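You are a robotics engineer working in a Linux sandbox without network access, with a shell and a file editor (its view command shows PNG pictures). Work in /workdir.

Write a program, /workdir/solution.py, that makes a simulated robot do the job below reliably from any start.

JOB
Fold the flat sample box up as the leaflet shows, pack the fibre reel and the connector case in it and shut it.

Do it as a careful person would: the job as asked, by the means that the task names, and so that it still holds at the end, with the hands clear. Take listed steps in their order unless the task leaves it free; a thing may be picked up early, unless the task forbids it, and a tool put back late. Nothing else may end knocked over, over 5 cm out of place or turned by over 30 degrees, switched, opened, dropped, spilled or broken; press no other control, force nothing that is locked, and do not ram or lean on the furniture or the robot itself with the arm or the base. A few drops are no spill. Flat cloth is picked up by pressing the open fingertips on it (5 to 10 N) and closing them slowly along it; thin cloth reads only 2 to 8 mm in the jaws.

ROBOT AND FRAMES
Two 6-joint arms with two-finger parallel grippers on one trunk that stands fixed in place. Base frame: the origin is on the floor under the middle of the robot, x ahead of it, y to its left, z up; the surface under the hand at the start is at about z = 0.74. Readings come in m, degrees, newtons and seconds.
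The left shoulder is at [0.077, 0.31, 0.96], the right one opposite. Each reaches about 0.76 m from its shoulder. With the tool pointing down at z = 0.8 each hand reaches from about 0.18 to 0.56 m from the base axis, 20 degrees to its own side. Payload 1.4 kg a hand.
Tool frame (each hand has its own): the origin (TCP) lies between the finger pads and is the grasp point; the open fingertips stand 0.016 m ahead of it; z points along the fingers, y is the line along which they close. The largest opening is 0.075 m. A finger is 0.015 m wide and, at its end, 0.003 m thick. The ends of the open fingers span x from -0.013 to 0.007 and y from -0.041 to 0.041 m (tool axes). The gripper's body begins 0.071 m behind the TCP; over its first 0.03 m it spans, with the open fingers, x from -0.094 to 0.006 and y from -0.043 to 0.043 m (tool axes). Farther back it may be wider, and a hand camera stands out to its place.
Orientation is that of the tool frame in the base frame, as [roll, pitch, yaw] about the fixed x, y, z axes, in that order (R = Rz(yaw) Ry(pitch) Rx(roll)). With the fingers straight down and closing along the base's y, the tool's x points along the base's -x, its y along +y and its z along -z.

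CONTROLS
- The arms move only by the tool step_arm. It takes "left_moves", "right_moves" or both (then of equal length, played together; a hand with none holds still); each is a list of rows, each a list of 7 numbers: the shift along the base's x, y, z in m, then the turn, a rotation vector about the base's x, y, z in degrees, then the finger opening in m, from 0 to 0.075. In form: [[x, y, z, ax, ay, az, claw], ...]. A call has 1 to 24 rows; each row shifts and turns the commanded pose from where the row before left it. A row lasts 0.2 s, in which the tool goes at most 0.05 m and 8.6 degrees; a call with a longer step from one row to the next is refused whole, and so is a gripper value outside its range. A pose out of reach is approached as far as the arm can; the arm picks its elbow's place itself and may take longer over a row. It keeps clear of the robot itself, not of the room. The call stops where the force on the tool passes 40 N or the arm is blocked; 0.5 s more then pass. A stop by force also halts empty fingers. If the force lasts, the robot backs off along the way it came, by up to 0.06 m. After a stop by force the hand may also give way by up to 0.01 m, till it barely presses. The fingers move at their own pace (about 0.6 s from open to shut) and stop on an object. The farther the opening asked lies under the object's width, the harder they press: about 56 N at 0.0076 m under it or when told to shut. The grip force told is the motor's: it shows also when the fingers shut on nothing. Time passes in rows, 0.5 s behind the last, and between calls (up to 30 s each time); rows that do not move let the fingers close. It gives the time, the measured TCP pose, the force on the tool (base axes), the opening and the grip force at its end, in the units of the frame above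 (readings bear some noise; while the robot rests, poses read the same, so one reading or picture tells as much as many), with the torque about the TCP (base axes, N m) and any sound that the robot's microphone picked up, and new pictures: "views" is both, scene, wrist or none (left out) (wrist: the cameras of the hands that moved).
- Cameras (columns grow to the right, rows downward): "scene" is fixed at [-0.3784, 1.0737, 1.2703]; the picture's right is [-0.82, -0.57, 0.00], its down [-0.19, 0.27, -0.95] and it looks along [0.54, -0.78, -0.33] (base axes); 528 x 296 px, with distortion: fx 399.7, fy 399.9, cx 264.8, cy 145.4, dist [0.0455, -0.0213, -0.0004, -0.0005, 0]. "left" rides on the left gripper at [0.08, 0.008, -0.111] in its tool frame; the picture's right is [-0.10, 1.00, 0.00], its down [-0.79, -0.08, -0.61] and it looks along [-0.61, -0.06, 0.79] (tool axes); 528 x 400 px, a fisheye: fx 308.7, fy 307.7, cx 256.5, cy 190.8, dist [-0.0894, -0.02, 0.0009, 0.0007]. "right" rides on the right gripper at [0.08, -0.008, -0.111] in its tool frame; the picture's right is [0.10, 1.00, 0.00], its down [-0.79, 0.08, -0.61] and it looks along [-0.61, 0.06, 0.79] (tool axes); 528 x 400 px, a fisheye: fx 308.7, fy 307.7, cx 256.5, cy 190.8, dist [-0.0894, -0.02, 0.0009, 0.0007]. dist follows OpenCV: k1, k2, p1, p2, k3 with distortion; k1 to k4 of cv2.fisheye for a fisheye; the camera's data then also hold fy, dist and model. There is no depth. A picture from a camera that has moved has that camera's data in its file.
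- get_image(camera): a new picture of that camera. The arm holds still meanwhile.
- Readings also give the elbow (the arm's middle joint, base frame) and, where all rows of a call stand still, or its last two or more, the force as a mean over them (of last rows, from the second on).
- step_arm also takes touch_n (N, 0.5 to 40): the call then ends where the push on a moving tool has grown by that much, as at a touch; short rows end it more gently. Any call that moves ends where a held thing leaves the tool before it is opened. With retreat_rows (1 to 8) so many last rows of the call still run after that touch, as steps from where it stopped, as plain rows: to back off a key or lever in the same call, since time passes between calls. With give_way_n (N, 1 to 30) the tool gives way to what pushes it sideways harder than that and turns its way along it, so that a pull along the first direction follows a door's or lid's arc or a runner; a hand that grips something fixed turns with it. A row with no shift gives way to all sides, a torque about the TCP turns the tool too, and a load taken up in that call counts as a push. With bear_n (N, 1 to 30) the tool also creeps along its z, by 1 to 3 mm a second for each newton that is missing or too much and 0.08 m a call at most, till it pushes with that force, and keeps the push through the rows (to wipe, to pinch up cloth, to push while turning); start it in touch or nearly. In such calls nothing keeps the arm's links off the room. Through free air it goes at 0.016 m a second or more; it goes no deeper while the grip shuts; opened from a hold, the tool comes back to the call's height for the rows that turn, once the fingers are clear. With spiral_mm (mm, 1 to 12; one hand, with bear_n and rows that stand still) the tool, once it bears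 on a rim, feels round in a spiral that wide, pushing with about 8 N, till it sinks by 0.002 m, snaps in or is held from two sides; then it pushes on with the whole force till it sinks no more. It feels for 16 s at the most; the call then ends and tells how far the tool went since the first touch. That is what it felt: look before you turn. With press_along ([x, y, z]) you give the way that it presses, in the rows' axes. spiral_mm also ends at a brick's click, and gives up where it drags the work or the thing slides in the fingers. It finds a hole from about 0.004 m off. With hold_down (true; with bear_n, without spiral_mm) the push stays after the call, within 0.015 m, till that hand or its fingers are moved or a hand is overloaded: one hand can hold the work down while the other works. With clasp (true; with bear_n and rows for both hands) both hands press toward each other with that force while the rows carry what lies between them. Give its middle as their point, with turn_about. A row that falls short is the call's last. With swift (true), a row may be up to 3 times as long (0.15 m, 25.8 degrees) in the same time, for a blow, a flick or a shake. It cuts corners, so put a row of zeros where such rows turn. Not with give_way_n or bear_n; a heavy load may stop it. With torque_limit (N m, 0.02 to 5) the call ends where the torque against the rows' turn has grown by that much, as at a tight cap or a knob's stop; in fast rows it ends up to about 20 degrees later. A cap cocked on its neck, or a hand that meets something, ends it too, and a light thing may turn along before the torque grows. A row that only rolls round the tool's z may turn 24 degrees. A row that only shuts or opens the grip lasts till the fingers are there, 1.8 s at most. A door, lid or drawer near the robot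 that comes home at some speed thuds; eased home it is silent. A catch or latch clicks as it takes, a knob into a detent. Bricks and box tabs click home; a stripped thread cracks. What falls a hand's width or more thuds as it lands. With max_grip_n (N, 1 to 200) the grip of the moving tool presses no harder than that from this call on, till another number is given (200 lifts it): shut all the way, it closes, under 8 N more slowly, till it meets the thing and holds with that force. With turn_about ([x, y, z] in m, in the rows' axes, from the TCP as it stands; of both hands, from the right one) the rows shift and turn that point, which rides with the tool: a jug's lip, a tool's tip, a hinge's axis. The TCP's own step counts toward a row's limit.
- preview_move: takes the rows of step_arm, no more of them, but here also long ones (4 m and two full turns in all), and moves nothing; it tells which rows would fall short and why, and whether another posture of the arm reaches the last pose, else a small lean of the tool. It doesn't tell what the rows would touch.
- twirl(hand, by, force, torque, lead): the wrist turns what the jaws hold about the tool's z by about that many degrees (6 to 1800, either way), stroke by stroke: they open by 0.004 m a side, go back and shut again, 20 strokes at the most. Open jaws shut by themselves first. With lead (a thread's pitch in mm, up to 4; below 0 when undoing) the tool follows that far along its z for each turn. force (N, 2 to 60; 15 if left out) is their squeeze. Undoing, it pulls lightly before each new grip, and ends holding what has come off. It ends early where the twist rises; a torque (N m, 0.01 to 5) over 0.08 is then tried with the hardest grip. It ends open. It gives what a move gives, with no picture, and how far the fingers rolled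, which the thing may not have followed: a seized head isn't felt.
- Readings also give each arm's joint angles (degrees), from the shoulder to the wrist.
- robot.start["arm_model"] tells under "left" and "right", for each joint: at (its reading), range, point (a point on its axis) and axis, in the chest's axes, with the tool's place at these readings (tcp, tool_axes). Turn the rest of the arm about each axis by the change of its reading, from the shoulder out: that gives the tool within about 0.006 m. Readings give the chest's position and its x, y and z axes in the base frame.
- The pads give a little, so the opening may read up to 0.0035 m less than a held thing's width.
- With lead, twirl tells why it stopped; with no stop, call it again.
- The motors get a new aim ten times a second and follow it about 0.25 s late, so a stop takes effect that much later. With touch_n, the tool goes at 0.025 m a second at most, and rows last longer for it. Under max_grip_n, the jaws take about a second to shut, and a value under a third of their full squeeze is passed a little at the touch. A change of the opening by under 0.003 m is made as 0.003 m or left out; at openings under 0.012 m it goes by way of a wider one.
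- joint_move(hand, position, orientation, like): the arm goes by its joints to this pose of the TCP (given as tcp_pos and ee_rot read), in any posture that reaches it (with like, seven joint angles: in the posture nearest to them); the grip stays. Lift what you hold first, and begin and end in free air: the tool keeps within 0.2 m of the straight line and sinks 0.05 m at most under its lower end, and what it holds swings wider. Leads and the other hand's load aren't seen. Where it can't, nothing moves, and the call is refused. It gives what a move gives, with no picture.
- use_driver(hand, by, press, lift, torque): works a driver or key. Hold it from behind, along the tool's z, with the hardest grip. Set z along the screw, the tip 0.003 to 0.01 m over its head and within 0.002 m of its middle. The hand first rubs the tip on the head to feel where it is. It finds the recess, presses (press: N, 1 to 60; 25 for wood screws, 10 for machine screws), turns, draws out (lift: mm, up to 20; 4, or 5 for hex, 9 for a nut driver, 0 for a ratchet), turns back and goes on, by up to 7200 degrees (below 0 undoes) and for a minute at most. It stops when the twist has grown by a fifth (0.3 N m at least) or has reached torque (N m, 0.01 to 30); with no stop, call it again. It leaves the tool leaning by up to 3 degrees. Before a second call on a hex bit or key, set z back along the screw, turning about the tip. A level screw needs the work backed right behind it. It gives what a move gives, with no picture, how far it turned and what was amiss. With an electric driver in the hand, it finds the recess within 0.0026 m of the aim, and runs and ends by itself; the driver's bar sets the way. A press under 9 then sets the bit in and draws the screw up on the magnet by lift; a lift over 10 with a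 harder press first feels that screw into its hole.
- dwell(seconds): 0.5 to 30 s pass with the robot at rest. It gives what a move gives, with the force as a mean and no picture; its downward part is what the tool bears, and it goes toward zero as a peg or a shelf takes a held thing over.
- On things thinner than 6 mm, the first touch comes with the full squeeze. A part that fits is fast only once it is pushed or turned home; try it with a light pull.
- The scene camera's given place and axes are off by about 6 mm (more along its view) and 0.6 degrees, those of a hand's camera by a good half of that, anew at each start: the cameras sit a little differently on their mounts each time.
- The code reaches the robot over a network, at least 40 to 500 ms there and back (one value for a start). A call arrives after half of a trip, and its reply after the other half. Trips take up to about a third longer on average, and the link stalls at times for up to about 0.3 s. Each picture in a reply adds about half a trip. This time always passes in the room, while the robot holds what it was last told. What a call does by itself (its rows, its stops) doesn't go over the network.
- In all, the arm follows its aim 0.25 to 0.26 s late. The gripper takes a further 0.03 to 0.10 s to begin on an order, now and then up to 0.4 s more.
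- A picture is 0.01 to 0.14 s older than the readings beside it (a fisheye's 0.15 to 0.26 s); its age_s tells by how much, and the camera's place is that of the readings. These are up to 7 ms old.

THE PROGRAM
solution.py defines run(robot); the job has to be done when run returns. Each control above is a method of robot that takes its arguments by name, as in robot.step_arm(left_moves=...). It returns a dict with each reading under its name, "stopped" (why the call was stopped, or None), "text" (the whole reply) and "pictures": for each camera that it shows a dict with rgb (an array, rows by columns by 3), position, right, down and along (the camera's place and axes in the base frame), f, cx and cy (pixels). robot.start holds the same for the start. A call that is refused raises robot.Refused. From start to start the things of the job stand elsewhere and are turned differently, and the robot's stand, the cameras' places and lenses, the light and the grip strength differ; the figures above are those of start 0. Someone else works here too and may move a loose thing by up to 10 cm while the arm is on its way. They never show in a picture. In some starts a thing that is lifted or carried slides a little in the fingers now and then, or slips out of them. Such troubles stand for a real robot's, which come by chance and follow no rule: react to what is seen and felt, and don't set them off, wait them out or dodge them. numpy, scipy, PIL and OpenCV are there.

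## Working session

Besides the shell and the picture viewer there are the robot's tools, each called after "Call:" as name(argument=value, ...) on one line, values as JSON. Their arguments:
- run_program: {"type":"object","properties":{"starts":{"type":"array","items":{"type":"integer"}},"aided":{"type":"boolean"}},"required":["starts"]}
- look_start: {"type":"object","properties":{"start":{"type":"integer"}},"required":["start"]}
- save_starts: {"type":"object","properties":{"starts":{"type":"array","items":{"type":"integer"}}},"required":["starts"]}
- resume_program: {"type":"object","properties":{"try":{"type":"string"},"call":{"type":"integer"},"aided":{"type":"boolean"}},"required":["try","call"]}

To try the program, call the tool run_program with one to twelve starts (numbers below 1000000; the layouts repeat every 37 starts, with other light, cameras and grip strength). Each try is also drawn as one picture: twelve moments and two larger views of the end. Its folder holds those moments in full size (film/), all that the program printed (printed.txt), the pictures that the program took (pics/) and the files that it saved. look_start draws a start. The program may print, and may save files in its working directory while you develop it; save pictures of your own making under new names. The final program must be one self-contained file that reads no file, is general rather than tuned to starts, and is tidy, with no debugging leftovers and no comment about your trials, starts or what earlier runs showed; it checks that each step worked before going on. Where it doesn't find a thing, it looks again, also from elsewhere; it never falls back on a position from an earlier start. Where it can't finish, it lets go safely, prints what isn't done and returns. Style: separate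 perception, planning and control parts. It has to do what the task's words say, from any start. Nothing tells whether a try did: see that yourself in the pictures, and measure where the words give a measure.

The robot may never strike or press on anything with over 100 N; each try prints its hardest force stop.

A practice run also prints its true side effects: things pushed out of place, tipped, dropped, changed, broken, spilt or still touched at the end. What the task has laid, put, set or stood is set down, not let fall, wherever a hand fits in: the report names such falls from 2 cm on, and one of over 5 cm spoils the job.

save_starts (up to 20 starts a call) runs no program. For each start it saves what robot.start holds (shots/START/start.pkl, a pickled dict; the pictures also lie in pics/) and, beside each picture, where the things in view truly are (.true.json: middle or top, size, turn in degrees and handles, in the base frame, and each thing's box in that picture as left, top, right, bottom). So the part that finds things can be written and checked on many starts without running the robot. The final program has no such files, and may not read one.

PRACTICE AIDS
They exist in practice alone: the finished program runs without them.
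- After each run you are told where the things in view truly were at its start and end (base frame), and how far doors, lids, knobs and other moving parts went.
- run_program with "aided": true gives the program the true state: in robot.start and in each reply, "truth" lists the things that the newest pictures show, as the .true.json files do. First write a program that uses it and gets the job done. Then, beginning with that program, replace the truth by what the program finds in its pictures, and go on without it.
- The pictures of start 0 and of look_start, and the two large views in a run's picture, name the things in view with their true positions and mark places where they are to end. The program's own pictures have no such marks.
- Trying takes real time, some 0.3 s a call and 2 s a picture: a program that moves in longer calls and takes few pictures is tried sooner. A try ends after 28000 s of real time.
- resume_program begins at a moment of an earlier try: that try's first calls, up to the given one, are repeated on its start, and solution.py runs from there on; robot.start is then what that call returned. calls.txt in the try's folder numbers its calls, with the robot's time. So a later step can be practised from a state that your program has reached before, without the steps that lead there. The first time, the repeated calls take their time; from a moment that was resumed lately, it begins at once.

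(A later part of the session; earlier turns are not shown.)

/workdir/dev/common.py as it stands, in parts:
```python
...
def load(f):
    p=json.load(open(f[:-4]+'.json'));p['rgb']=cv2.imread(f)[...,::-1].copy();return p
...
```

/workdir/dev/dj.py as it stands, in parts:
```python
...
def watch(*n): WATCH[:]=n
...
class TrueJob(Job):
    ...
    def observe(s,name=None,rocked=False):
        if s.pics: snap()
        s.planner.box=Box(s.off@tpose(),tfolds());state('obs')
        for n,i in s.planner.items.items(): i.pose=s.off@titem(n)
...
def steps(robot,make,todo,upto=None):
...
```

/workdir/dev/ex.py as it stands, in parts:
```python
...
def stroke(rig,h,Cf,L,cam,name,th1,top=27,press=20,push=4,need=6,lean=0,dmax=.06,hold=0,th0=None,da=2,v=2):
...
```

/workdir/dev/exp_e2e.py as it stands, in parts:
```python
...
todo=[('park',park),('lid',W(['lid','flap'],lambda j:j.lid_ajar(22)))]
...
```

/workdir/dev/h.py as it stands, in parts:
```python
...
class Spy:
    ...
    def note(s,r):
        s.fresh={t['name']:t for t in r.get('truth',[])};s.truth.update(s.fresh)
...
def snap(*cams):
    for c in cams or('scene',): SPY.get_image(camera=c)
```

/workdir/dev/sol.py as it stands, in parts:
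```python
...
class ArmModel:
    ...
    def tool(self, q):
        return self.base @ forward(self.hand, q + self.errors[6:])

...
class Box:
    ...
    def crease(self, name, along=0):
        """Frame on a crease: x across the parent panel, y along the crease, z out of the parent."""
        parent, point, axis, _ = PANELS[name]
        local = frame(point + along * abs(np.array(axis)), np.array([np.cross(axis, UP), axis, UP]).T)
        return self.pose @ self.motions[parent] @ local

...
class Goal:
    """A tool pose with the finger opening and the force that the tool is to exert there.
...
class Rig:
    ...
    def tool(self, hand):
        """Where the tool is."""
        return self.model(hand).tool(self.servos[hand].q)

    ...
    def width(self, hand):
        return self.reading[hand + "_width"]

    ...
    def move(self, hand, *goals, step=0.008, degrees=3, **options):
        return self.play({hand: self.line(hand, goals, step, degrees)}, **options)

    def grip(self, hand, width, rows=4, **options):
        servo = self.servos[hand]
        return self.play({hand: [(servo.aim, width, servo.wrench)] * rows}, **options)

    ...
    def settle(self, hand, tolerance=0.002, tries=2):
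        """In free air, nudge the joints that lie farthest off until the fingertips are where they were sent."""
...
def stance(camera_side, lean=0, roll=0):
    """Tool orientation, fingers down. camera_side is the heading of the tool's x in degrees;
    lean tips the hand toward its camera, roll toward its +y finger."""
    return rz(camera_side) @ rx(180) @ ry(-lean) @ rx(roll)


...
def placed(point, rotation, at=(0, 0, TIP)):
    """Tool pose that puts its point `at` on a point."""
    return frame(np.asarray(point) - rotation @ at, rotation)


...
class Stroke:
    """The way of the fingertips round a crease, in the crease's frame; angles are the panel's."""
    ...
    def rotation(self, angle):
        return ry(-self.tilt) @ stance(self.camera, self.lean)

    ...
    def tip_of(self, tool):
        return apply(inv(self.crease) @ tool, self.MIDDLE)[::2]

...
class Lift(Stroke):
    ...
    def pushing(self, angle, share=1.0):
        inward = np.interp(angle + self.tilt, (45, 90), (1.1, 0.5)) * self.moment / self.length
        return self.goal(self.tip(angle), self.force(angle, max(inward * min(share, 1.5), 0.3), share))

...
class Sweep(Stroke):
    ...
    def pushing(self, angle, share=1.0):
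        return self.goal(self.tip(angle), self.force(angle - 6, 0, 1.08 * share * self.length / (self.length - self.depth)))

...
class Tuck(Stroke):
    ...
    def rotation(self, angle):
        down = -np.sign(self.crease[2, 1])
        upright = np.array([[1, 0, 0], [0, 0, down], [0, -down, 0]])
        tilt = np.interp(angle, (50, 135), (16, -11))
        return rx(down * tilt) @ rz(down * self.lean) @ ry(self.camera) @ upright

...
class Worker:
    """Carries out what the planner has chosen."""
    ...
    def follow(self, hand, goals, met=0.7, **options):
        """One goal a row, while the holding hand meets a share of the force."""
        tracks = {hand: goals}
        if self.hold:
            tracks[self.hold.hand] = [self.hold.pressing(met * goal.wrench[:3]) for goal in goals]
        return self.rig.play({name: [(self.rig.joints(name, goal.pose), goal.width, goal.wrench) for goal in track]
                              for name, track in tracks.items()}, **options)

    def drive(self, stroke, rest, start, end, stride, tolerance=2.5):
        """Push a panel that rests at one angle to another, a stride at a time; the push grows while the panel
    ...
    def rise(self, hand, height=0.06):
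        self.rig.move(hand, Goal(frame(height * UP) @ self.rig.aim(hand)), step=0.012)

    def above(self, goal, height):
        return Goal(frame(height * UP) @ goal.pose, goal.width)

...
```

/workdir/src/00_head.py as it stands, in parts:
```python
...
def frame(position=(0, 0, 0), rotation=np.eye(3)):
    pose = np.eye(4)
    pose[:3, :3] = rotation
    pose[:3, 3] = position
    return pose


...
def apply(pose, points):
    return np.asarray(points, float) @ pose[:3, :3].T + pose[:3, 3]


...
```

```bash
cd /workdir; cat src/50_ctl.py | sed -n 1,201p
```

```text
# ---------------------------------------------------------------------------
# Control
# ---------------------------------------------------------------------------

def read_pose(reading, hand):
    rotation = Rotation.from_euler("xyz", reading[hand + "_ee_rot"], degrees=True).as_matrix()
    return frame(reading[hand + "_tcp_pos"], rotation)


class Goal:
    """A tool pose with the finger opening and the force that the tool is to exert there.

    The force is given in base axes; it acts at the point `at` of the tool frame.
    `box` is how the box will be by then, where the move itself shifts it.
    """

    def __init__(self, pose, width=None, force=(0, 0, 0), at=(0, 0, TIP), box=None):
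        self.pose, self.width, self.box = pose, width, box
        self.wrench = np.r_[force, np.cross(pose[:3, :3] @ at, force)].astype(float)


class Servo:
    """One soft arm. Its command leads the aim by what friction and the wanted force take."""

    def __init__(self, hand, reading):
        self.hand = hand
        self.command = read_pose(reading, hand)
        self.width = reading[hand + "_width"]
        self.wrench = np.zeros(6)
        self.band = np.radians([[0, -0.1, -0.25, 0, 0, 0], [0] * 6]).T
        self.doubt = np.tile(np.diag(np.radians([0.25, 0.12]) ** 2), (6, 1, 1))
        self.drag = np.zeros(6)
        self.play = np.zeros(6)
        self.aim = self.learnt_at = inverse(hand, self.command)
        self.update(reading)

    def update(self, reading):
        q = np.radians(np.delete(reading[self.hand + "_joint angles"], 2))
        finer = inverse(self.hand, read_pose(reading, self.hand))
        if finer is not None and abs(finer - q).max() < 0.004:
            q = (q + finer) / 2
        commanded = inverse(self.hand, self.command)
        if commanded is not None:
            self.strain = commanded - q
            self.play = GEAR_PLAY * np.tanh(2 * np.degrees(self.strain))
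        self.q = q - self.play

    def row(self, q, width, wrench):
        """The row that aims the joints at q."""
        half = friction_band(q) + GEAR_PLAY + self.band[:, 1]
        self.drag = np.clip(self.drag + 10 * (q - self.aim) / half, -1, 1)
        self.aim, self.width, self.wrench = q, width, wrench
        lead = self.band[:, 0] + self.drag * half
        motors = q + lead + strain_for(self.hand, q, wrench)[0]
        target = forward(self.hand, np.clip(motors, *(JOINT_RANGES + (0.01, -0.01)).T))
        shift = target[:3, 3] - self.command[:3, 3]
        swing = np.degrees(rotation_vector(target @ inv(self.command)))
        self.command = target
        return np.r_[shift, swing, width]

    def learn(self):
        """After a move through free air: what the dragged joints miss is missing in their lead.
        A Kalman filter keeps the middle and the extra width of each joint's friction band."""
        change = min(norm((self.aim - self.learnt_at)[1:4]), 0.5) / np.sin(self.aim[2] - 0.2) ** 2
        self.doubt[:, 0, 0] += (np.array([0.003, 0.008, 0.01, 0.006, 0.003, 0.003]) * change) ** 2 + 0.0005 ** 2
        self.learnt_at = self.aim
        for j in np.flatnonzero(abs(self.drag) > 0.99):
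            sides = np.array([1, np.sign(self.drag[j])])
            gain = self.doubt[j] @ sides / (sides @ self.doubt[j] @ sides + np.radians(0.22) ** 2)
            self.band[j] += gain * np.clip(self.aim[j] - self.q[j], -0.025, 0.025)
            self.doubt[j] -= np.outer(gain, sides @ self.doubt[j])


class Rig:
    """Both arms, driven by true tool poses in the base frame."""

    def __init__(self, robot):
        self.robot, self.reading = robot, robot.start
        self.servos = {hand: Servo(hand, robot.start) for hand in HANDS}
        self.calibration = Calibration()

    def model(self, hand):
        return self.calibration.models[hand]

    def tool(self, hand):
        """Where the tool is."""
        return self.model(hand).tool(self.servos[hand].q)

    def aim(self, hand):
        """Where the tool was last sent."""
        return self.model(hand).tool(self.servos[hand].aim)

    def width(self, hand):
        return self.reading[hand + "_width"]

    def joints(self, hand, pose):
        q = self.model(hand).joints(pose)
        if joint_room(q) < 0:
            raise Trouble(f"the {hand} hand cannot reach {pose[:3, 3].round(3)}")
        return q

    def play(self, tracks, **options):
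        """Play lists of (joint angles, opening, wrench), one list a hand, side by side."""
        count = max(len(track) for track in tracks.values())
        rows = {hand: [] for hand in tracks}
        for i in range(count):
            steps = {hand: self.servos[hand].row(*track[min(i, len(track) - 1)])
                     for hand, track in tracks.items()}
            parts = int(max(max(norm(s[:3]) / 0.048, norm(s[3:6]) / 8.3) for s in steps.values())) + 1
            for hand, step in steps.items():
                rows[hand] += [[float(v) for v in (*step[:6] / parts, step[6])]] * parts
        count = len(next(iter(rows.values())))
        calls = -(-count // 24)
        for first in range(0, count, -(-count // calls)):
            last = first + -(-count // calls)
            self.reading = self.robot.step_arm(
                **{hand + "_moves": moves[first:last] for hand, moves in rows.items()}, **options)
            if self.reading["stopped"]:
                break
        upset = self.reading["stopped"] or "out of reach" in self.reading["text"]
        for hand, servo in self.servos.items():
            if upset and hand in tracks:
                servo.command = read_pose(self.reading, hand)
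            servo.update(self.reading)
            if upset and hand in tracks:
                servo.aim, servo.drag, servo.wrench = servo.q, np.zeros(6), np.zeros(6)
        return not upset

    def line(self, hand, goals, step=0.008, degrees=3):
        """Track through goals on straight lines from the present aim; it eases out and rests."""
        servo = self.servos[hand]
        poses, widths, wrenches, marks = [self.aim(hand)], [servo.width], [servo.wrench], [0.0]
        for goal in goals:
            goal = goal if isinstance(goal, Goal) else Goal(goal)
            marks.append(marks[-1] + max(norm(goal.pose[:3, 3] - poses[-1][:3, 3]) / step,
                                         np.degrees(norm(rotation_vector(goal.pose @ inv(poses[-1])))) / degrees,
                                         norm(goal.wrench[:3] - wrenches[-1][:3]) / 4, 0.3))
            poses.append(goal.pose)
            widths.append(widths[-1] if goal.width is None else goal.width)
            wrenches.append(goal.wrench)
        speeds = np.r_[0.5, np.ones(max(0, int(marks[-1] - 0.5))), 0.6, 0.25]
        track = []
        for at in np.interp(np.cumsum(speeds) * marks[-1] / speeds.sum(), marks, range(len(marks))):
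            i = min(int(at), len(marks) - 2)
            t = at - i
            track.append((self.joints(hand, blend(poses[i], poses[i + 1], t)),
                          widths[i] + t * (widths[i + 1] - widths[i]),
                          wrenches[i] + t * (wrenches[i + 1] - wrenches[i])))
        return track + track[-1:]

    def swing(self, hand, way, width):
        """Track through joint angles, for long ways through free air."""
        way = np.array([self.servos[hand].aim, *way])
        marks = np.cumsum([0, *(np.degrees(abs(np.diff(way, axis=0)) / (4, 3.5, 5, 6, 6, 7.5)).max(1) + 0.01)])
        speeds = np.r_[0.35, 0.7, np.ones(max(0, int(marks[-1] - 1.5))), 0.7, 0.4, 0.15, 0]
        at = marks[-1] * np.cumsum(speeds) / speeds.sum()
        joints = np.array([np.interp(at, marks, angles) for angles in way.T]).T
        return [(q, width, np.zeros(6)) for q in joints]

    def move(self, hand, *goals, step=0.008, degrees=3, **options):
        return self.play({hand: self.line(hand, goals, step, degrees)}, **options)

    def grip(self, hand, width, rows=4, **options):
        servo = self.servos[hand]
        return self.play({hand: [(servo.aim, width, servo.wrench)] * rows}, **options)

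    def grasp(self, hand, force):
        """Shut the fingers with a force; returns the opening at which they stop."""
        self.grip(hand, 0.0, rows=7, max_grip_n=force)
        return self.width(hand)

    def settle(self, hand, tolerance=0.002, tries=2):
        """In free air, nudge the joints that lie farthest off until the fingertips are where they were sent."""
        servo = self.servos[hand]
        servo.learn()
        for _ in range(tries):
            error = servo.aim - servo.q
            motion = jacobian(hand, servo.q)
            misses = (motion[:3] + np.cross(motion[3:].T, TIP * self.tool(hand)[:3, 2]).T) * error
            if norm(misses.sum(1)) < tolerance:
                break
            choices = np.array(list(product((0, 1), repeat=6)))
            scatter = (norm(motion[:3], axis=0) * np.radians(0.15)) ** 2
            left = norm((1 - choices) @ misses.T, axis=1) ** 2 + choices @ scatter
            chosen = choices[left.argmin()] > 0
            if not chosen.any():
                break
            same = chosen & (servo.drag * np.sign(error) > 0.99)
            servo.band[same, 0] += 0.4 * error[same]
            servo.drag = np.where(chosen, np.sign(error), 0.6 * servo.drag)
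            self.grip(hand, servo.width, rows=2)
            servo.learn()

    def look(self, hand):
        """A new picture from a hand's camera, placed by the calibration."""
        picture = Picture(self.robot.get_image(camera=hand)["pictures"][hand])
        if hand in self.calibration.mounts:
            picture.pose = self.tool(hand) @ self.calibration.mounts[hand]
        return picture
```

```bash
cd /workdir
cat > solution.py <<'E'
import sys; sys.path.insert(0,'/workdir/dev')
from exp_e2e import *
def roll(self, stroke, start):
    rig, hand = self.rig, stroke.hand
    ready = stroke.pushing(start, 0)
    ready.pose = frame(-0.014 * stroke.crease[:3, 0]) @ ready.pose
    self.go(hand, self.above(ready, 0.05));rig.move(hand, ready);rig.settle(hand)
    rig.move(hand, stroke.pushing(start, 0), step=0.005)
    reached = self.drive(stroke, start, start, 95, 32, 8)
    reached = self.drive(stroke, start, reached, 185, 24, 5)
    def N(l): self.note('roll',l,1000*stroke.tip_of(rig.tool(hand)),10000*rig.width(hand),rig.reading[hand+'_grip_force'])
    def G(z,w,down,push=1.5):
        pose=stroke.crease@placed((w/2-CARD/2,0,z),stroke.rotation(270),stroke.MIDDLE)
        return Goal(pose,w,push*stroke.crease[:3,0]-down*UP)
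    def S(z,down,w=0.010):
        g=G(z,w,down,0);g.width=0.0;return g
    self.follow(hand, [stroke.pushing(a) for a in np.arange(reached,212,4)], max_grip_n=15);N('210')
    self.follow(hand,[G(z,w,d) for z,w,d in zip(np.linspace(.026,.003,8),np.linspace(.034,.029,8),np.linspace(7,12,8))]+[G(.003,.029,12)]);N('down')
    self.follow(hand,[G(.002,.029,d,1) for d in (8,4,1,0)]);N('relieved')
    self.follow(hand,[S(.003,0,w) for w in (.024,.019,.014,.01,.01,.01,.01)],max_grip_n=25);N('25')
    self.follow(hand,[S(.003,0)]*6,max_grip_n=200);N('56')
    snap(hand)
    self.follow(hand,[S(.003,0)]*6,max_grip_n=6);N('6')
    rig.grip(hand, 0.022);N('open')
    self.rise(hand, 0.055)
Worker.roll=roll
def run(robot): steps(robot,make,todo,'roll')
E
```

```text
(no output)
```

Call:
resume_program(try="060_start1", call=322, aided=true)

```text
start 1: the program ran to its end; ended at 808 s after 23 calls; force stops 0; side effects: sample box is still touched; picture: runs/062_start1/film.png
truly, at the start (base frame, m): flat sample box middle [0.434, 0.067, 0.741], turned -3.0 degrees; fibre reel middle [0.481, -0.137, 0.753], turned -35.0 degrees; flat sample box inside top [0.435, 0.068, 0.743], turned -3.0 degrees; connector case middle [0.465, -0.249, 0.752], turned 51.0 degrees; flat sample box left side middle [0.326, 0.072, 0.741], turned to 0.0 degrees (shut 90.0, open 0.0); flat sample box left back ear middle [0.332, 0.17, 0.741], turned to 0.0 degrees (shut 90.0, open 0.0); flat sample box back wall middle [0.44, 0.165, 0.741], turned to -0.0 degrees (shut 90.0, open 0.0); flat sample box left front ear middle [0.321, -0.028, 0.741], turned to -0.0 degrees (shut 90.0, open 0.0); flat sample box left lid wing middle [0.347, 0.266, 0.741], turned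 to 0.0 degrees (shut 90.0, open 0.0); flat sample box front wall middle [0.429, -0.032, 0.741], turned to -0.0 degrees (shut 90.0, open 0.0); flat sample box lid middle [0.445, 0.258, 0.741], turned to 0.0 degrees (shut 90.0, open 0.0); flat sample box wall top middle [0.428, -0.056, 0.741], turned to -0.0 degrees (shut 90.0, open 0.0); flat sample box inner wall middle [0.427, -0.081, 0.741], turned to 0.0 degrees (shut 90.0, open 0.0); flat sample box right side middle [0.542, 0.061, 0.741], turned to 0.0 degrees (shut 90.0, open 0.0); flat sample box right back ear middle [0.547, 0.158, 0.741], turned to 0.0 degrees (shut 90.0, open 0.0); flat sample box lid flap middle [0.449, 0.346, 0.741], turned to 0.0 degrees (shut 90.0, open 0.0)
truly, at the end (base frame, m): flat sample box middle [0.39, 0.078, 0.741], turned 0.0 degrees; fibre reel middle [0.34, -0.428, 0.753], turned 0.0 degrees; flat sample box inside top [0.39, 0.08, 0.743], turned 0.0 degrees; connector case middle [0.282, -0.385, 0.752], turned 0.0 degrees; flat sample box wall top middle [0.389, 0.004, 0.786], turned to 69.8 degrees (shut 90.0, open 0.0); flat sample box back wall middle [0.39, 0.176, 0.741], turned to 0.0 degrees (shut 90.0, open 0.0); flat sample box inner wall middle [0.389, 0.008, 0.766], turned to 108.1 degrees (shut 90.0, open 0.0); flat sample box front wall middle [0.389, 0.001, 0.763], turned to 89.7 degrees (shut 90.0, open 0.0); flat sample box left back ear middle [0.328, 0.154, 0.763], turned to 84.5 degrees (shut 90.0, open 0.0); flat sample box left front ear middle [0.33, 0.005, 0.763], turned to 89.6 degrees (shut 90.0, open 0.0); flat sample box right back ear middle [0.453, 0.154, 0.763], turned to 81.5 degrees (shut 90.0, open 0.0); flat sample box right front ear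 middle [0.449, 0.004, 0.763], turned to 89.6 degrees (shut 90.0, open 0.0); flat sample box left side middle [0.303, 0.079, 0.763], turned to 89.6 degrees (shut 90.0, open 0.0); flat sample box right side middle [0.476, 0.077, 0.763], turned to 89.4 degrees (shut 90.0, open 0.0); flat sample box lid middle [0.391, 0.265, 0.765], turned to 19.0 degrees (shut 90.0, open 0.0); flat sample box left lid wing middle [0.293, 0.269, 0.766], turned to 0.1 degrees (shut 90.0, open 0.0)
truly, parts that move: flat sample box left side turns from 90 (shut) to 0 (open) degrees: 0 at the start, 0 to 89.9 on the way, 89.6 at the end; flat sample box left back ear turns from 90 (shut) to 0 (open) degrees: 0 at the start, 0 to 84.5 on the way, 84.5 at the end; flat sample box back wall turns from 90 (shut) to 0 (open) degrees: -0 at the start, -0 to -0 on the way, 0 at the end; flat sample box left front ear turns from 90 (shut) to 0 (open) degrees: -0 at the start, -0 to 97.4 on the way, 89.6 at the end; flat sample box left lid wing turns from 90 (shut) to 0 (open) degrees: 0 at the start, 0 to 0.1 on the way, 0.1 at the end; flat sample box front wall turns from 90 (shut) to 0 (open) degrees: -0 at the start, -0 to 90.8 on the way, 89.7 at the end; flat sample box lid turns from 90 (shut) to 0 (open) degrees: 0 at the start, 0 to 19 on the way, 19 at the end; flat sample box wall top turns from 90 (shut) to 0 (open) degrees: -0 at the start, -0 to 90.6 on the way, 69.8 at the end
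resumed 060_start1/ck_ajarF.pkl

position 20 None | 
plan front 18 Roll:r(90,14,0)@[0.36 0.01] Hold:l@[0.38 0.13]z[ 0.1 -0.1] None | 53,55,4,10=45+11+15 | 87,89,3,9=79+11+15 | 113,125,0,10=91+15+18 | 149,150,0,7=91+34+23 | 174,177,2,6=91+58+23 | 185,180,1,4=91+62+22 | 185,188,2,8=91+70+22 | 210,[16.3 27.8],364,0=91+91+22 | down,[ 7.4 -0.8],291,0=88+89+71 | relieved,[7.  1.2],291,0=88+89+71 | 25,[1.2 2. ],91,20=90+71+110 | 56,[1.6 1.9],83,55=90+71+110 | 6,[1.1 1.8],91,10=90+71+110 | open,[0.8 1.6],221,0=90+70+108 | 
[345] obs fr=90 rim=70 in=108 lid=19 flap=1 sL=90 feL=90 beL=84 sR=89 feR=90 beR=82 [0.39  0.078] -0.6 tilt 0 
CK roll call 345
```

```bash
cd /workdir; ls runs/062_start1 runs/062_start1/pics; python3 - <<'E'
import pickle,sys
sys.path.insert(0,'dev')
L=pickle.load(open('runs/062_start1/log.pkl','rb'))
for n,name,kw,r,_ in L[-9:]:
    print(n,name,{k:v for k,v in kw.items() if 'moves' not in k},r.get('text','')[:200].replace('\n',' | '))
print(L[-2][3]['text'])
for t in L[-1][3]['truth']:
    if 'inner' in t['name'] or 'top' in t['name']: print(t)
E
python3 dev/v.py 062 -2
```

```text
runs/062_start1:
calls.txt
ck_roll.pkl
film
film.png
log.pkl
pics
printed.txt
solution.py

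runs/062_start1/pics:
381_scene.json
381_scene.png
401_right.json
401_right.png
405_scene.json
405_scene.png
337 step_arm {} time_s: 797.0 | left_tcp_pos: [0.3804, 0.1258, 0.7608] | left_ee_rot: [-167.6, -3.5, -137.4] | left_force: [0.1, 1.1, 16.2] | left_moment: [0.17, -0.06, -0.02] | left_width: 0.0 | left_grip_force: 2.5 | left_joint 
338 step_arm {} time_s: 798.4 | left_tcp_pos: [0.3805, 0.1259, 0.7608] | left_ee_rot: [-167.6, -3.5, -137.4] | left_force: [-1.0, 1.8, 16.0] | left_moment: [0.22, -0.1, -0.07] | left_width: 0.0 | left_grip_force: 2.9 | left_joint 
339 step_arm {'max_grip_n': 25} time_s: 800.4 | left_tcp_pos: [0.3806, 0.126, 0.7609] | left_ee_rot: [-167.6, -3.5, -137.4] | left_force: [-1.4, 0.7, 14.9] | left_mean force: [-1.42, 1.81, 15.79] | left_moment: [0.21, -0.06, 0.0] | left_width: 
340 step_arm {'max_grip_n': 200} time_s: 802.2 | left_tcp_pos: [0.3806, 0.126, 0.7609] | left_ee_rot: [-167.6, -3.5, -137.4] | left_force: [-0.8, 0.9, 15.2] | left_mean force: [-0.77, 1.15, 15.38] | left_moment: [0.16, -0.01, -0.01] | left_width
341 get_image {'camera': 'right'} taken
342 step_arm {'max_grip_n': 6} time_s: 804.1 | left_tcp_pos: [0.3806, 0.1259, 0.7609] | left_ee_rot: [-167.6, -3.5, -137.4] | left_force: [-1.4, 0.8, 14.8] | left_mean force: [-0.98, 0.87, 15.08] | left_moment: [0.15, -0.02, 0.01] | left_width
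343 step_arm {} time_s: 805.8 | left_tcp_pos: [0.3806, 0.1259, 0.7609] | left_ee_rot: [-167.6, -3.5, -137.4] | left_force: [-0.6, 0.5, 14.6] | left_mean force: [-0.84, 1.35, 15.32] | left_moment: [0.14, 0.02, -0.02] | left_width
344 step_arm {} time_s: 808.0 | left_tcp_pos: [0.3806, 0.1259, 0.7609] | left_ee_rot: [-167.6, -3.5, -137.4] | left_force: [-0.5, 0.9, 14.7] | left_moment: [0.11, -0.01, -0.01] | left_width: 0.0 | left_grip_force: 2.8 | left_joint
345 get_image {'camera': 'scene'} taken
time_s: 808.0
left_tcp_pos: [0.3806, 0.1259, 0.7609]
left_ee_rot: [-167.6, -3.5, -137.4]
left_force: [-0.5, 0.9, 14.7]
left_moment: [0.11, -0.01, -0.01]
left_width: 0.0
left_grip_force: 2.8
left_joint angles: [18.3, 34.6, 0.0, 116.1, 20.1, 81.0, 62.0]
left_elbow: [0.2209, 0.247, 1.177]
right_tcp_pos: [0.3744, 0.0132, 0.817]
right_ee_rot: [178.5, 2.3, -178.4]
right_force: [-0.5, -0.4, -3.8]
right_moment: [0.1, 0.02, -0.08]
right_width: 0.0221
right_grip_force: 0.0
right_joint angles: [41.3, 50.3, 0.0, 69.6, 57.4, 90.3, 39.7]
right_elbow: [0.227, -0.153, 1.129]
right joints allow a turn about the tool's z of: [80.0, -160.0]
chest position: [-0.0003, 0.0001, 0.96]
chest axes: [[1.0, 0.0, 0.0002], [0.0, 1.0, 0.0], [-0.0002, 0.0, 1.0]]
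{'name': 'flat sample box wall top', 'centre': [0.389, 0.004, 0.786], 'moves': 'turns', 'axis': [-1.0, 0.01, 0.0], 'pivot': [0.389, 0.001, 0.785], 'now': 69.8, 'shut_open': [90.0, 0.0]}
{'name': 'flat sample box inner wall', 'centre': [0.389, 0.008, 0.766], 'handles': [[0.389, 0.009, 0.753]], 'moves': 'turns', 'axis': [-1.0, 0.01, 0.0], 'pivot': [0.389, 0.007, 0.787], 'now': 108.1, 'shut_open': [90.0, 0.0]}
2 (400, 1584, 3)
```

View /tmp/v.png

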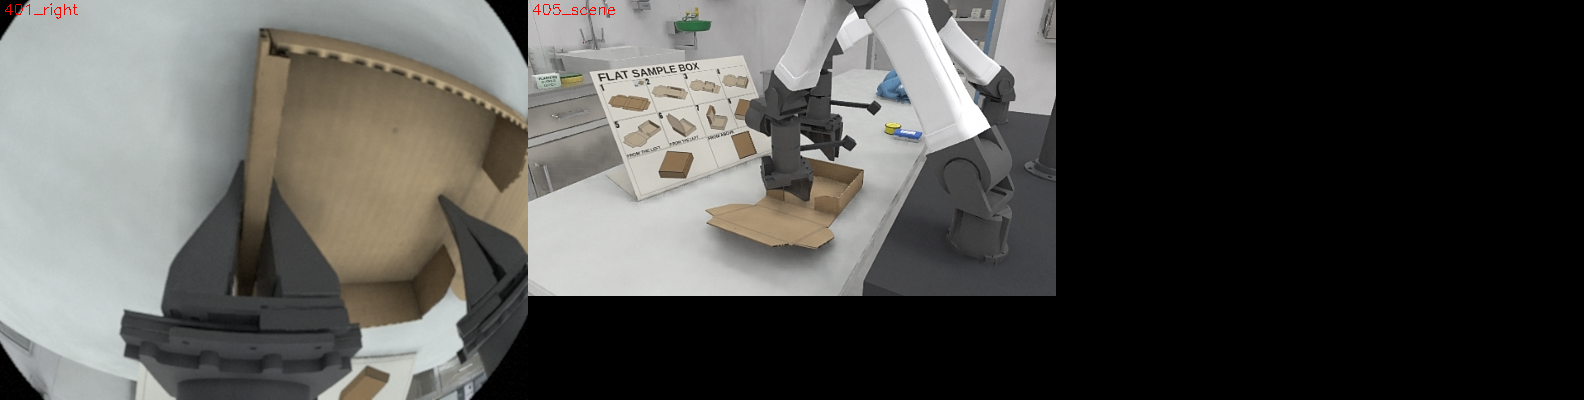

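```bash
cd /workdir; cat > solution.py <<'E'
import sys; sys.path.insert(0,'/workdir/dev')
from exp_e2e import *
def seat(j):
    watch('front','rim','inner')
    rig,w=j.rig,j.worker;hand='right';c=j.box.crease('front',0.03)
    def G(z,down,x=.003,push=0):
        return Goal(c@placed((x,0,z),stance(90,0),Stroke.MIDDLE),0.0,push*c[:3,0]-down*UP)
    def N(l): w.note('roll',l,1000*apply(inv(c)@rig.tool(hand),Stroke.MIDDLE),rig.reading[hand+'_force'][2])
    rig.move(hand,G(.058,0));rig.settle(hand);N('above')
    for d in (4,8,12,16,20,24):
        rig.move(hand,G(.045,d));N(d)
    rig.move(hand,G(.045,0),G(.07,0));N('off')
    snap(hand);j.observe()
todo.insert([n for n,_ in todo].index('roll')+1,('seat',seat))
def run(robot): steps(robot,make,todo,'seat')
E
```

```text
(no output)
```

Call:
resume_program(try="062_start1", call=345, aided=true)

```text
start 1: the program ran to its end; ended at 823 s after 10 calls; force stops 0; side effects: sample box is still touched; picture: runs/063_start1/film.png
truly, at the start (base frame, m): flat sample box middle [0.434, 0.067, 0.741], turned -3.0 degrees; fibre reel middle [0.481, -0.137, 0.753], turned -35.0 degrees; flat sample box inside top [0.435, 0.068, 0.743], turned -3.0 degrees; connector case middle [0.465, -0.249, 0.752], turned 51.0 degrees; flat sample box left side middle [0.326, 0.072, 0.741], turned to 0.0 degrees (shut 90.0, open 0.0); flat sample box left back ear middle [0.332, 0.17, 0.741], turned to 0.0 degrees (shut 90.0, open 0.0); flat sample box back wall middle [0.44, 0.165, 0.741], turned to -0.0 degrees (shut 90.0, open 0.0); flat sample box left front ear middle [0.321, -0.028, 0.741], turned to -0.0 degrees (shut 90.0, open 0.0); flat sample box left lid wing middle [0.347, 0.266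, 0.741], turned to 0.0 degrees (shut 90.0, open 0.0); flat sample box front wall middle [0.429, -0.032, 0.741], turned to -0.0 degrees (shut 90.0, open 0.0); flat sample box lid middle [0.445, 0.258, 0.741], turned to 0.0 degrees (shut 90.0, open 0.0); flat sample box wall top middle [0.428, -0.056, 0.741], turned to -0.0 degrees (shut 90.0, open 0.0); flat sample box inner wall middle [0.427, -0.081, 0.741], turned to 0.0 degrees (shut 90.0, open 0.0); flat sample box right side middle [0.542, 0.061, 0.741], turned to 0.0 degrees (shut 90.0, open 0.0); flat sample box right back ear middle [0.547, 0.158, 0.741], turned to 0.0 degrees (shut 90.0, open 0.0); flat sample box lid flap middle [0.449, 0.346, 0.741], turned to 0.0 degrees (shut 90.0, open 0.0)
truly, at the end (base frame, m): flat sample box middle [0.39, 0.078, 0.741], turned 0.0 degrees; fibre reel middle [0.34, -0.428, 0.753], turned 0.0 degrees; flat sample box inside top [0.39, 0.08, 0.743], turned 0.0 degrees; connector case middle [0.282, -0.385, 0.752], turned 0.0 degrees; flat sample box back wall middle [0.39, 0.176, 0.741], turned to 0.0 degrees (shut 90.0, open 0.0); flat sample box inner wall middle [0.389, -0.003, 0.787], turned to 63.1 degrees (shut 90.0, open 0.0); flat sample box left back ear middle [0.327, 0.154, 0.764], turned to 84.5 degrees (shut 90.0, open 0.0); flat sample box wall top middle [0.389, -0.024, 0.779], turned to 50.3 degrees (shut 90.0, open 0.0); flat sample box right front ear middle [0.449, 0.002, 0.764], turned to 86.1 degrees (shut 90.0, open 0.0); flat sample box right back ear middle [0.453, 0.154, 0.763], turned to 81.5 degrees (shut 90.0, open 0.0); flat sample box front wall middle [0.389, -0.012, 0.759], turned to 52.2 degrees (shut 90.0, open 0.0); flat sample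 box left side middle [0.302, 0.079, 0.763], turned to 88.0 degrees (shut 90.0, open 0.0); flat sample box right side middle [0.477, 0.077, 0.763], turned to 88.6 degrees (shut 90.0, open 0.0); flat sample box left front ear middle [0.329, 0.003, 0.764], turned to 85.6 degrees (shut 90.0, open 0.0); flat sample box lid middle [0.391, 0.265, 0.765], turned to 19.0 degrees (shut 90.0, open 0.0); flat sample box left lid wing middle [0.293, 0.269, 0.766], turned to 0.1 degrees (shut 90.0, open 0.0)
truly, parts that move: flat sample box left side turns from 90 (shut) to 0 (open) degrees: 0 at the start, 0 to 90.2 on the way, 88 at the end; flat sample box left back ear turns from 90 (shut) to 0 (open) degrees: 0 at the start, 0 to 84.5 on the way, 84.5 at the end; flat sample box back wall turns from 90 (shut) to 0 (open) degrees: -0 at the start, -0 to -0 on the way, 0 at the end; flat sample box left front ear turns from 90 (shut) to 0 (open) degrees: -0 at the start, -0 to 97.4 on the way, 85.6 at the end; flat sample box left lid wing turns from 90 (shut) to 0 (open) degrees: 0 at the start, 0 to 0.1 on the way, 0.1 at the end; flat sample box front wall turns from 90 (shut) to 0 (open) degrees: -0 at the start, -0 to 90.8 on the way, 52.2 at the end; flat sample box lid turns from 90 (shut) to 0 (open) degrees: 0 at the start, 0 to 19 on the way, 19 at the end; flat sample box wall top turns from 90 (shut) to 0 (open) degrees: -0 at the start, -0 to 90.6 on the way, 50.3 at the end
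resumed 062_start1/ck_roll.pkl
above,[ 3.  -0.1 56.7],-1=90+70+108 | 4,[ 0.8  1.8 43.3],9=54+54+67 | 8,[ 1.5  1.9 42. ],12=55+56+68 | 12,[ 1.5  2.1 41.3],16=55+56+68 | 16,[ 1.3  2.4 40.6],16=55+56+68 | 20,[ 1.   2.1 40.6],16=55+56+68 | 24,[ 1.   2.1 40.6],17=55+56+68 | off,[ 1.2 -1.  70.1],-4=52+50+63 | 
[355] obs fr=52 rim=50 in=63 lid=19 flap=1 sL=88 feL=86 beL=84 sR=89 feR=86 beR=82 [0.39  0.078] -0.6 tilt 0 
CK seat call 355
```

```bash
cd /workdir; sed -n 1,236p src/30_see.py; cat src/40_cal.py; cat dev/common.py
```

```text
# ---------------------------------------------------------------------------
# Perception
# ---------------------------------------------------------------------------

class Picture:
    """A camera picture with its lens model and the colour maps that the finders use."""

    def __init__(self, data):
        self.data, self.rgb = data, np.asarray(data["rgb"])
        u, _, v = np.linalg.svd(np.array([data["right"], data["down"], data["along"]], float).T)
        self.told = frame(data["position"], u @ v)
        self.pose = self.told
        self.focal = np.array([data["f"], data["fy"]])
        self.centre = np.array([data["cx"], data["cy"]])
        colour = cv2.GaussianBlur(self.rgb.astype(np.float32), (0, 0), 0.6)
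        self.grey = colour.mean(-1)
        self.warmth = (colour[..., 0] - colour[..., 2]) / (colour.sum(-1) + 20)

    def project(self, points):
        """Pixels of points given in the camera's frame."""
        x, y, z = np.moveaxis(np.asarray(points, float), -1, 0)
        k = self.data["dist"]
        if self.data["model"] == "fisheye":
            radius = np.hypot(x, y) + 1e-12
            angle = np.minimum(np.arctan2(radius, z), 1.35)
            a = angle ** 2
            scale = angle * (1 + a * (k[0] + a * (k[1] + a * (k[2] + a * k[3])))) / radius
        else:
            z = np.maximum(z, 1e-3)
            a = np.minimum((x * x + y * y) / z ** 2, 1.5)
            scale = (1 + a * (k[0] + a * (k[1] + a * k[4]))) / z
        return np.stack([x * scale, y * scale], -1) * self.focal + self.centre

    def rays(self, pixels):
        """Unit rays, in the camera's frame, through pixels."""
        xy = (np.asarray(pixels, float) - self.centre) / self.focal
        bent = norm(xy, axis=-1) + 1e-12
        k, r = self.data["dist"], bent
        fisheye = self.data["model"] == "fisheye"
        last = (k[2], k[3]) if fisheye else (k[4], 0)
        for _ in range(12):
            a = r * r
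            r = bent / (1 + a * (k[0] + a * (k[1] + a * (last[0] + a * last[1]))))
        angle = r if fisheye else np.arctan(r)
        return np.concatenate([xy * (np.sin(angle) / bent)[..., None], np.cos(angle)[..., None]], -1)

    def pixels(self, points):
        """Pixels of points given in the base frame."""
        return self.project(apply(inv(self.pose), points))

    def on_plane(self, pixels, height):
        rays = self.rays(pixels) @ self.pose[:3, :3].T
        eye = self.pose[:3, 3]
        return eye + rays * ((height - eye[2]) / np.minimum(rays[..., 2], -1e-3))[..., None]

    def shows(self, pixels, margin=4):
        rows, columns = self.grey.shape
        inside = (pixels > margin).all(-1) & (pixels < (columns - margin, rows - margin)).all(-1)
        if self.data["model"] == "fisheye":
            inside &= norm((pixels - self.centre) / self.focal, axis=-1) < 0.86
        return inside

    @staticmethod
    def sample(image, pixels):
        return map_coordinates(image, [pixels[..., 1], pixels[..., 0]], order=1, mode="nearest")


def along_segments(segments, step=0.004, trim=0.003):
    """Points along segments, with the segments' directions."""
    points, directions = [], []
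    for a, b in segments:
        a, b = np.asarray(a, float), np.asarray(b, float)
        length = norm(b - a)
        if length > 2 * trim:
            for distance in np.linspace(trim, length - trim, max(2, int(length / step))):
                points.append(a + (b - a) * distance / length)
                directions.append((b - a) / length)
    return np.array(points), np.array(directions)


def search_across(picture, image, view, points, directions, reach, kind, least):
    """Look across projected model lines for a falling edge or a dark line.

    Returns the pixels found, the normals along which they were sought and a mask of hits.
    """
    pixels = picture.project(apply(view, points))
    tangents = picture.project(apply(view, points + 0.0005 * directions)) - pixels
    tangents /= norm(tangents, axis=1, keepdims=True) + 1e-12
    normals = tangents[:, ::-1] * (-1, 1)
    half = 10 if kind == "line" else 5
    offsets = np.arange(-4 * reach - half, 4 * reach + half + 1) / 4
    probes = pixels[:, None] + normals[:, None] * offsets[:, None]
    profile = sum(picture.sample(image, probes + side * tangents[:, None]) for side in (-1.2, 0, 1.2)) / 3
    before, after = profile[:, :-2 * half], profile[:, 2 * half:]
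    score = (before + after) / 2 - profile[:, half:-half] if kind == "line" else before - after
    best, peak = score.argmax(1), score.max(1)
    hit = picture.shows(pixels) & (peak > least) & (best > 0) & (best < score.shape[1] - 1)
    weight = np.clip(score - 0.7 * peak[:, None], 0, None)
    weight *= abs(np.arange(score.shape[1]) - best[:, None]) < 7
    shift = (weight * offsets[half:-half]).sum(1) / (weight.sum(1) + 1e-12)
    return pixels + normals * shift[:, None], normals, hit


FINGER_OUTLINE = np.array([[7.08, 21.64, -48.11], [6.76, 7.28, -12.74], [6.71, 2.47, 14.7],
                           [5.95, 0, 14.46], [-4.3, 0, 14.42], [-17.4, 0, -0.38],
                           [-36.35, 1.17, -22.04]]) / 1000


def find_camera_mount(pictures, nominal):
    """Pose of a hand's camera in its tool frame, from the outline of the open fingers."""
    segments = []
    for side in (1, -1):
        corners = ((FINGER_OUTLINE + (0, OPEN / 2, 0)) * (1, side, 1))[::-side]
        segments += zip(corners[:-1], corners[1:])
    points, directions = along_segments(segments, 0.003, 0.001)
    change = np.zeros(6)

    def view(x):
        return inv(nominal @ from_vector(x))

    for reach in (22, 8, 3):
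        found = [search_across(p, p.grey, view(change), points, directions, reach, "edge", 15)
                 for p in pictures]

        def misfit(x):
            pixels = pictures[0].project(apply(view(x), points))
            errors = [((pixels - seen) * normals).sum(1) * hit for seen, normals, hit in found]
            return np.r_[np.concatenate(errors) * 10 / reach, x[:3] / 0.005, x[3:] / 0.006]

        change = least_squares(misfit, change, loss="soft_l1", x_scale=0.001).x
    return nominal @ from_vector(change)


def _blank_lines():
    """The flat blank's outer edge and its creases, as points with directions."""
    half = [(0, -168), (29, -168), (31, -170.8), (63, -170.8), (65, -168), (81.3, -168),
            (83.5, -129), (89.5, -129), (117, -129), (127.5, -107), (127.5, -74), (129.5, -73),
            (129.5, 73), (127.5, 74), (127.5, 103), (117, 124), (89.5, 124), (85, 125.5),
            (92, 129), (102, 138), (110.5, 149.5), (117.2, 163), (117.2, 243.5), (83, 255.7),
            (82.2, 262), (78.5, 262.6), (65, 297.5), (0, 297.5)]
    ring = np.array([(x, y, 3) for x, y in half + [(-x, y) for x, y in half[-2:0:-1]]]) / 1000
    creases = [((-0.078, y), (0.078, y)) for y in (HALF_Y, LID_Y, FLAP_Y)]
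    for s in (1, -1):
        creases += [((s * HALF_X, -0.07), (s * HALF_X, 0.07)), ((s * WING_X, 0.13), (s * WING_X, 0.25))]
        creases += [((s * 0.092, y), (s * 0.125, y)) for y in (-EAR_Y, EAR_Y)]
    creases = [[(*end, CARD) for end in crease] for crease in creases]
    return ring, along_segments(zip(ring, np.roll(ring, -1, 0))), along_segments(creases)


BLANK_RING, BLANK_EDGE, BLANK_CREASES = _blank_lines()


def classify(picture):
    """Masks of card and of dark things (the robot), judged against the table's colour."""
    grey, warmth = picture.grey, picture.warmth
    rows, columns = np.mgrid[:grey.shape[0]:4, :grey.shape[1]:4]
    seen = picture.shows(np.stack([columns, rows], -1))
    bright = np.percentile(grey[::4, ::4][seen], 85)
    plain = warmth[::4, ::4][seen & (grey[::4, ::4] > 0.6 * bright)]
    neutral = min(np.percentile(plain, 15) + 0.01, 0.06)
    red, green, blue = np.moveaxis(cv2.GaussianBlur(picture.rgb.astype(np.float32), (0, 0), 1), -1, 0)
    card = (warmth > neutral + 0.075) & (red - green > 0.12 * (red - blue)) & (grey > 0.2 * bright)
    dark = (grey < 0.45 * bright) & ~card
    return card, cv2.morphologyEx(dark.astype(np.uint8), cv2.MORPH_OPEN, np.ones((5, 5))) > 0


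def table_map(pictures, x_range, y_range, cell):
    """Votes on a grid over the table: positive for card, negative for anything else in sight."""
    grid = np.stack(np.meshgrid(np.arange(*x_range, cell), np.arange(*y_range, cell),
                                [TABLE_Z + CARD], indexing="ij"), -1)[:, :, 0]
    votes = np.zeros(grid.shape[:2], np.float32)
    for picture in pictures:
        card, dark = classify(picture)
        pixels = picture.pixels(grid)
        labels = np.where(card, 1, np.where(dark, 0, -1)).astype(np.float32)
        votes += picture.sample(labels, pixels) * picture.shows(pixels)
    return votes


def search_blank(pictures, near=None):
    """Rough pose of the flat blank, anywhere or near a guess, and how well it fits (0 to 1)."""
    cell, radius = 0.004, 0.32
    if near is None:
        middle, spans, yaws = (0.45, 0.15), (0.25, 0.35), np.radians(np.arange(0, 360, 3))
    else:
        middle, spans = near[:2, 3], (0.06, 0.06)
        yaws = heading(near) + np.radians(np.arange(-12, 13, 1.5))
    ranges = [(m - span - radius, m + span + radius) for m, span in zip(middle, spans)]
    votes = table_map(pictures, *ranges, cell) / len(pictures)
    size, best = int(2 * radius / cell), (-1, None)
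    for yaw in yaws:
        shape = np.zeros((size, size), np.uint8)
        ring = (BLANK_RING @ turn((0, 0, 1), yaw).T + radius)[:, 1::-1] / cell
        cv2.fillPoly(shape, [np.round(ring).astype(np.int32)], 1)
        template = shape * np.float32(2) - cv2.dilate(shape, np.ones((9, 9)))
        score = cv2.matchTemplate(votes, template, cv2.TM_CCORR) / abs(template).sum()
        i, j = np.unravel_index(score.argmax(), score.shape)
        if score[i, j] > best[0]:
            best = score[i, j], on_table(ranges[0][0] + i * cell + radius,
                                         ranges[1][0] + j * cell + radius, yaw)
    return best[1], best[0]


def fit_blank(picture, rough):
    """Pose of the camera in the flat blank's frame and the root of its information matrix.

    Returns None if too little of the blank is seen or it does not fit.
    """
    hidden = cv2.dilate(classify(picture)[1].astype(np.uint8), np.ones((7, 7))).astype(np.float32)
    view = inv(picture.pose) @ rough
    for reach in (12, 9, 6, 4, 3, 2):
        parts = [(BLANK_EDGE, picture.warmth, "edge", 0.035, 0.6)]
        if reach < 5:
            parts.append((BLANK_CREASES, picture.grey, "line", 2.0, 1.0))
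        found, sought = [], 0
        for (points, directions), image, kind, least, weight in parts:
            seen, normals, hit = search_across(picture, image, view, points, directions, reach, kind, least)
            free = picture.shows(seen) & (picture.sample(hidden, seen) == 0)
            hit &= free
            sought += free.sum()
            found.append((points[hit], seen[hit], normals[hit] * weight))
        points, seen, normals = (np.concatenate(column) for column in zip(*found))
        if len(points) < 80:
            return None

        def misfit(x):
            return ((picture.project(apply(view @ from_vector(x), points)) - seen) * normals).sum(1)

        fit = least_squares(misfit, np.zeros(6), loss="soft_l1", f_scale=reach / 8, x_scale=0.002)
        view = view @ from_vector(fit.x)
    if len(points) < 0.7 * sought or np.median(abs(fit.fun)) > 0.4:
        return None
    spread = inv(fit.jac.T @ fit.jac / 1.0 ** 2) + np.diag([0.0004] * 3 + [0.002] * 3) ** 2
    return inv(view), np.linalg.cholesky(inv(spread)).T


# ---------------------------------------------------------------------------
# Calibration: the blank is the target from which both arms learn their errors
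# ---------------------------------------------------------------------------

class Calibration:
    """Sightings of the blank by the hand cameras, and the arm errors that explain them."""

    def __init__(self):
        self.models = {hand: ArmModel(hand) for hand in HANDS}
        self.mounts = {}
        self.places = []
        self.sightings = []

    def new_place(self, pose):
        """The blank has been moved to about this pose."""
        self.places.append(np.r_[pose[:2, 3], heading(pose)])

    def place(self):
        return on_table(*self.places[-1])

    def add(self, hand, q, camera_in_blank, weight):
        self.sightings.append((hand, q, len(self.places) - 1, inv(camera_in_blank), weight))

    def solve(self):
        """Fit the errors of both arms and all places of the blank; returns the worst misfit."""
        def unpack(x):
            models = {hand: ArmModel(hand, x[12 * i:12 * i + 12]) for i, hand in enumerate(HANDS)}
            return models, x[24:].reshape(-1, 3)

        def misfit(x):
            models, places = unpack(x)
            blanks = [inv(on_table(*place)) for place in places]
            errors = [weight @ to_vector(blanks[k] @ models[hand].tool(q) @ self.mounts[hand] @ view)
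                      for hand, q, k, view, weight in self.sightings]
            return np.concatenate(errors + [x[:24] / np.tile(ArmModel.SPREAD, 2), (x - start)[24:]])

        start = np.concatenate([self.models[hand].errors for hand in HANDS] + self.places)
        fit = least_squares(misfit, start, loss="soft_l1", f_scale=2, x_scale=0.002, max_nfev=15)
        self.models, places = unpack(fit.x)
        self.places = list(places)
        return abs(fit.fun[:6 * len(self.sightings)]).max()


import json,pickle,glob,numpy as np,cv2
from scipy.spatial.transform import Rotation as Rot
from scipy.optimize import least_squares
def truth(s):
    T={}
    for c in ['scene','left','right']:
        for t in json.load(open(f'/workdir/shots/{s}/pics/000_{c}.true.json'))['things']: T[t['name']]=t
    return T
def boxpose(T):
    b=T['flat sample box']; c=np.array(b['centre']); c[2]=0.74
    a=np.radians(b['yaw'])
    num=0j
    for n,xy in (('lid flap',(0,.2799)),('lid',(0,.1912)),('inner wall',(0,-.1476)),('back wall',(0,.0983)),('front wall',(0,-.0983)),('left side',(-.108,0)),('right side',(.108,0))):
        if 'flat sample box '+n in T:
            d=np.array(T['flat sample box '+n]['centre'])-c; num+=complex(d[0],d[1])*complex(xy[0],-xy[1])
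    if abs(num)>0:a=np.angle(num)
    M=np.eye(4);M[:3,:3]=Rot.from_euler('z',a).as_matrix();M[:3,3]=c
    return M
def campose(p):
    R=np.array([p['right'],p['down'],p['along']]).T
    u,_,v=np.linalg.svd(R);M=np.eye(4);M[:3,:3]=u@v;M[:3,3]=p['position'];return M
def proj(p,Pc):
    Pc=np.asarray(Pc,float);k=p['dist']
    if p['model']=='fisheye':
        r=np.hypot(Pc[...,0],Pc[...,1])+1e-12;t=np.arctan2(r,Pc[...,2]);t2=t*t
        s=t*(1+t2*(k[0]+t2*(k[1]+t2*(k[2]+t2*k[3]))))/r
        x,y=Pc[...,0]*s,Pc[...,1]*s
    else:
        a,b=Pc[...,0]/Pc[...,2],Pc[...,1]/Pc[...,2];r2=a*a+b*b;s=1+r2*(k[0]+r2*(k[1]+r2*k[4]))
        x=a*s+2*k[2]*a*b+k[3]*(r2+2*a*a);y=b*s+k[2]*(r2+2*b*b)+2*k[3]*a*b
    return np.stack([p['f']*x+p['cx'],p['fy']*y+p['cy']],-1)
def tr(M,P): return np.asarray(P)@M[:3,:3].T+M[:3,3]
inv=np.linalg.inv
def se3(v):
    M=np.eye(4);M[:3,:3]=Rot.from_rotvec(v[3:]).as_matrix();M[:3,3]=v[:3];return M
def rectify(p,Mcb,res=0.0005,X=(-.15,.15),Y=(-.19,.32),z=.003):
    xs=np.arange(X[0],X[1],res);ys=np.arange(Y[0],Y[1],res)
    P=np.stack([*np.meshgrid(xs,ys,indexing='ij'),np.full((len(xs),len(ys)),z)],-1)
    uv=proj(p,tr(Mcb,P)).astype(np.float32)
    return cv2.remap(p['rgb'],uv[...,0],uv[...,1],cv2.INTER_CUBIC)
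def load(f):
    p=json.load(open(f[:-4]+'.json'));p['rgb']=cv2.imread(f)[...,::-1].copy();return p
def save(f,im): cv2.imwrite(f,np.ascontiguousarray(im[...,::-1]))
def grid(ims,n):
    ims=list(ims)
    while len(ims)%n: ims.append(ims[0]*0)
    return np.vstack([np.hstack(ims[i:i+n]) for i in range(0,len(ims),n)])
def unproj(p,uv):
    uv=np.asarray(uv,float);x=(uv[...,0]-p['cx'])/p['f'];y=(uv[...,1]-p['cy'])/p['fy'];k=p['dist']
    if p['model']=='fisheye':
        d=np.hypot(x,y)+1e-12;t=d.copy()
        for _ in range(12):t2=t*t;t=d/(1+t2*(k[0]+t2*(k[1]+t2*(k[2]+t2*k[3]))))
        return np.stack([x/d*np.sin(t),y/d*np.sin(t),np.cos(t)],-1)
    q=cv2.undistortPoints(np.stack([x,y],-1).reshape(-1,1,2),np.eye(3),np.array(k,float)).reshape(uv.shape)
    v=np.concatenate([q,np.ones(uv.shape[:-1]+(1,))],-1);return v/np.linalg.norm(v,axis=-1,keepdims=True)
```

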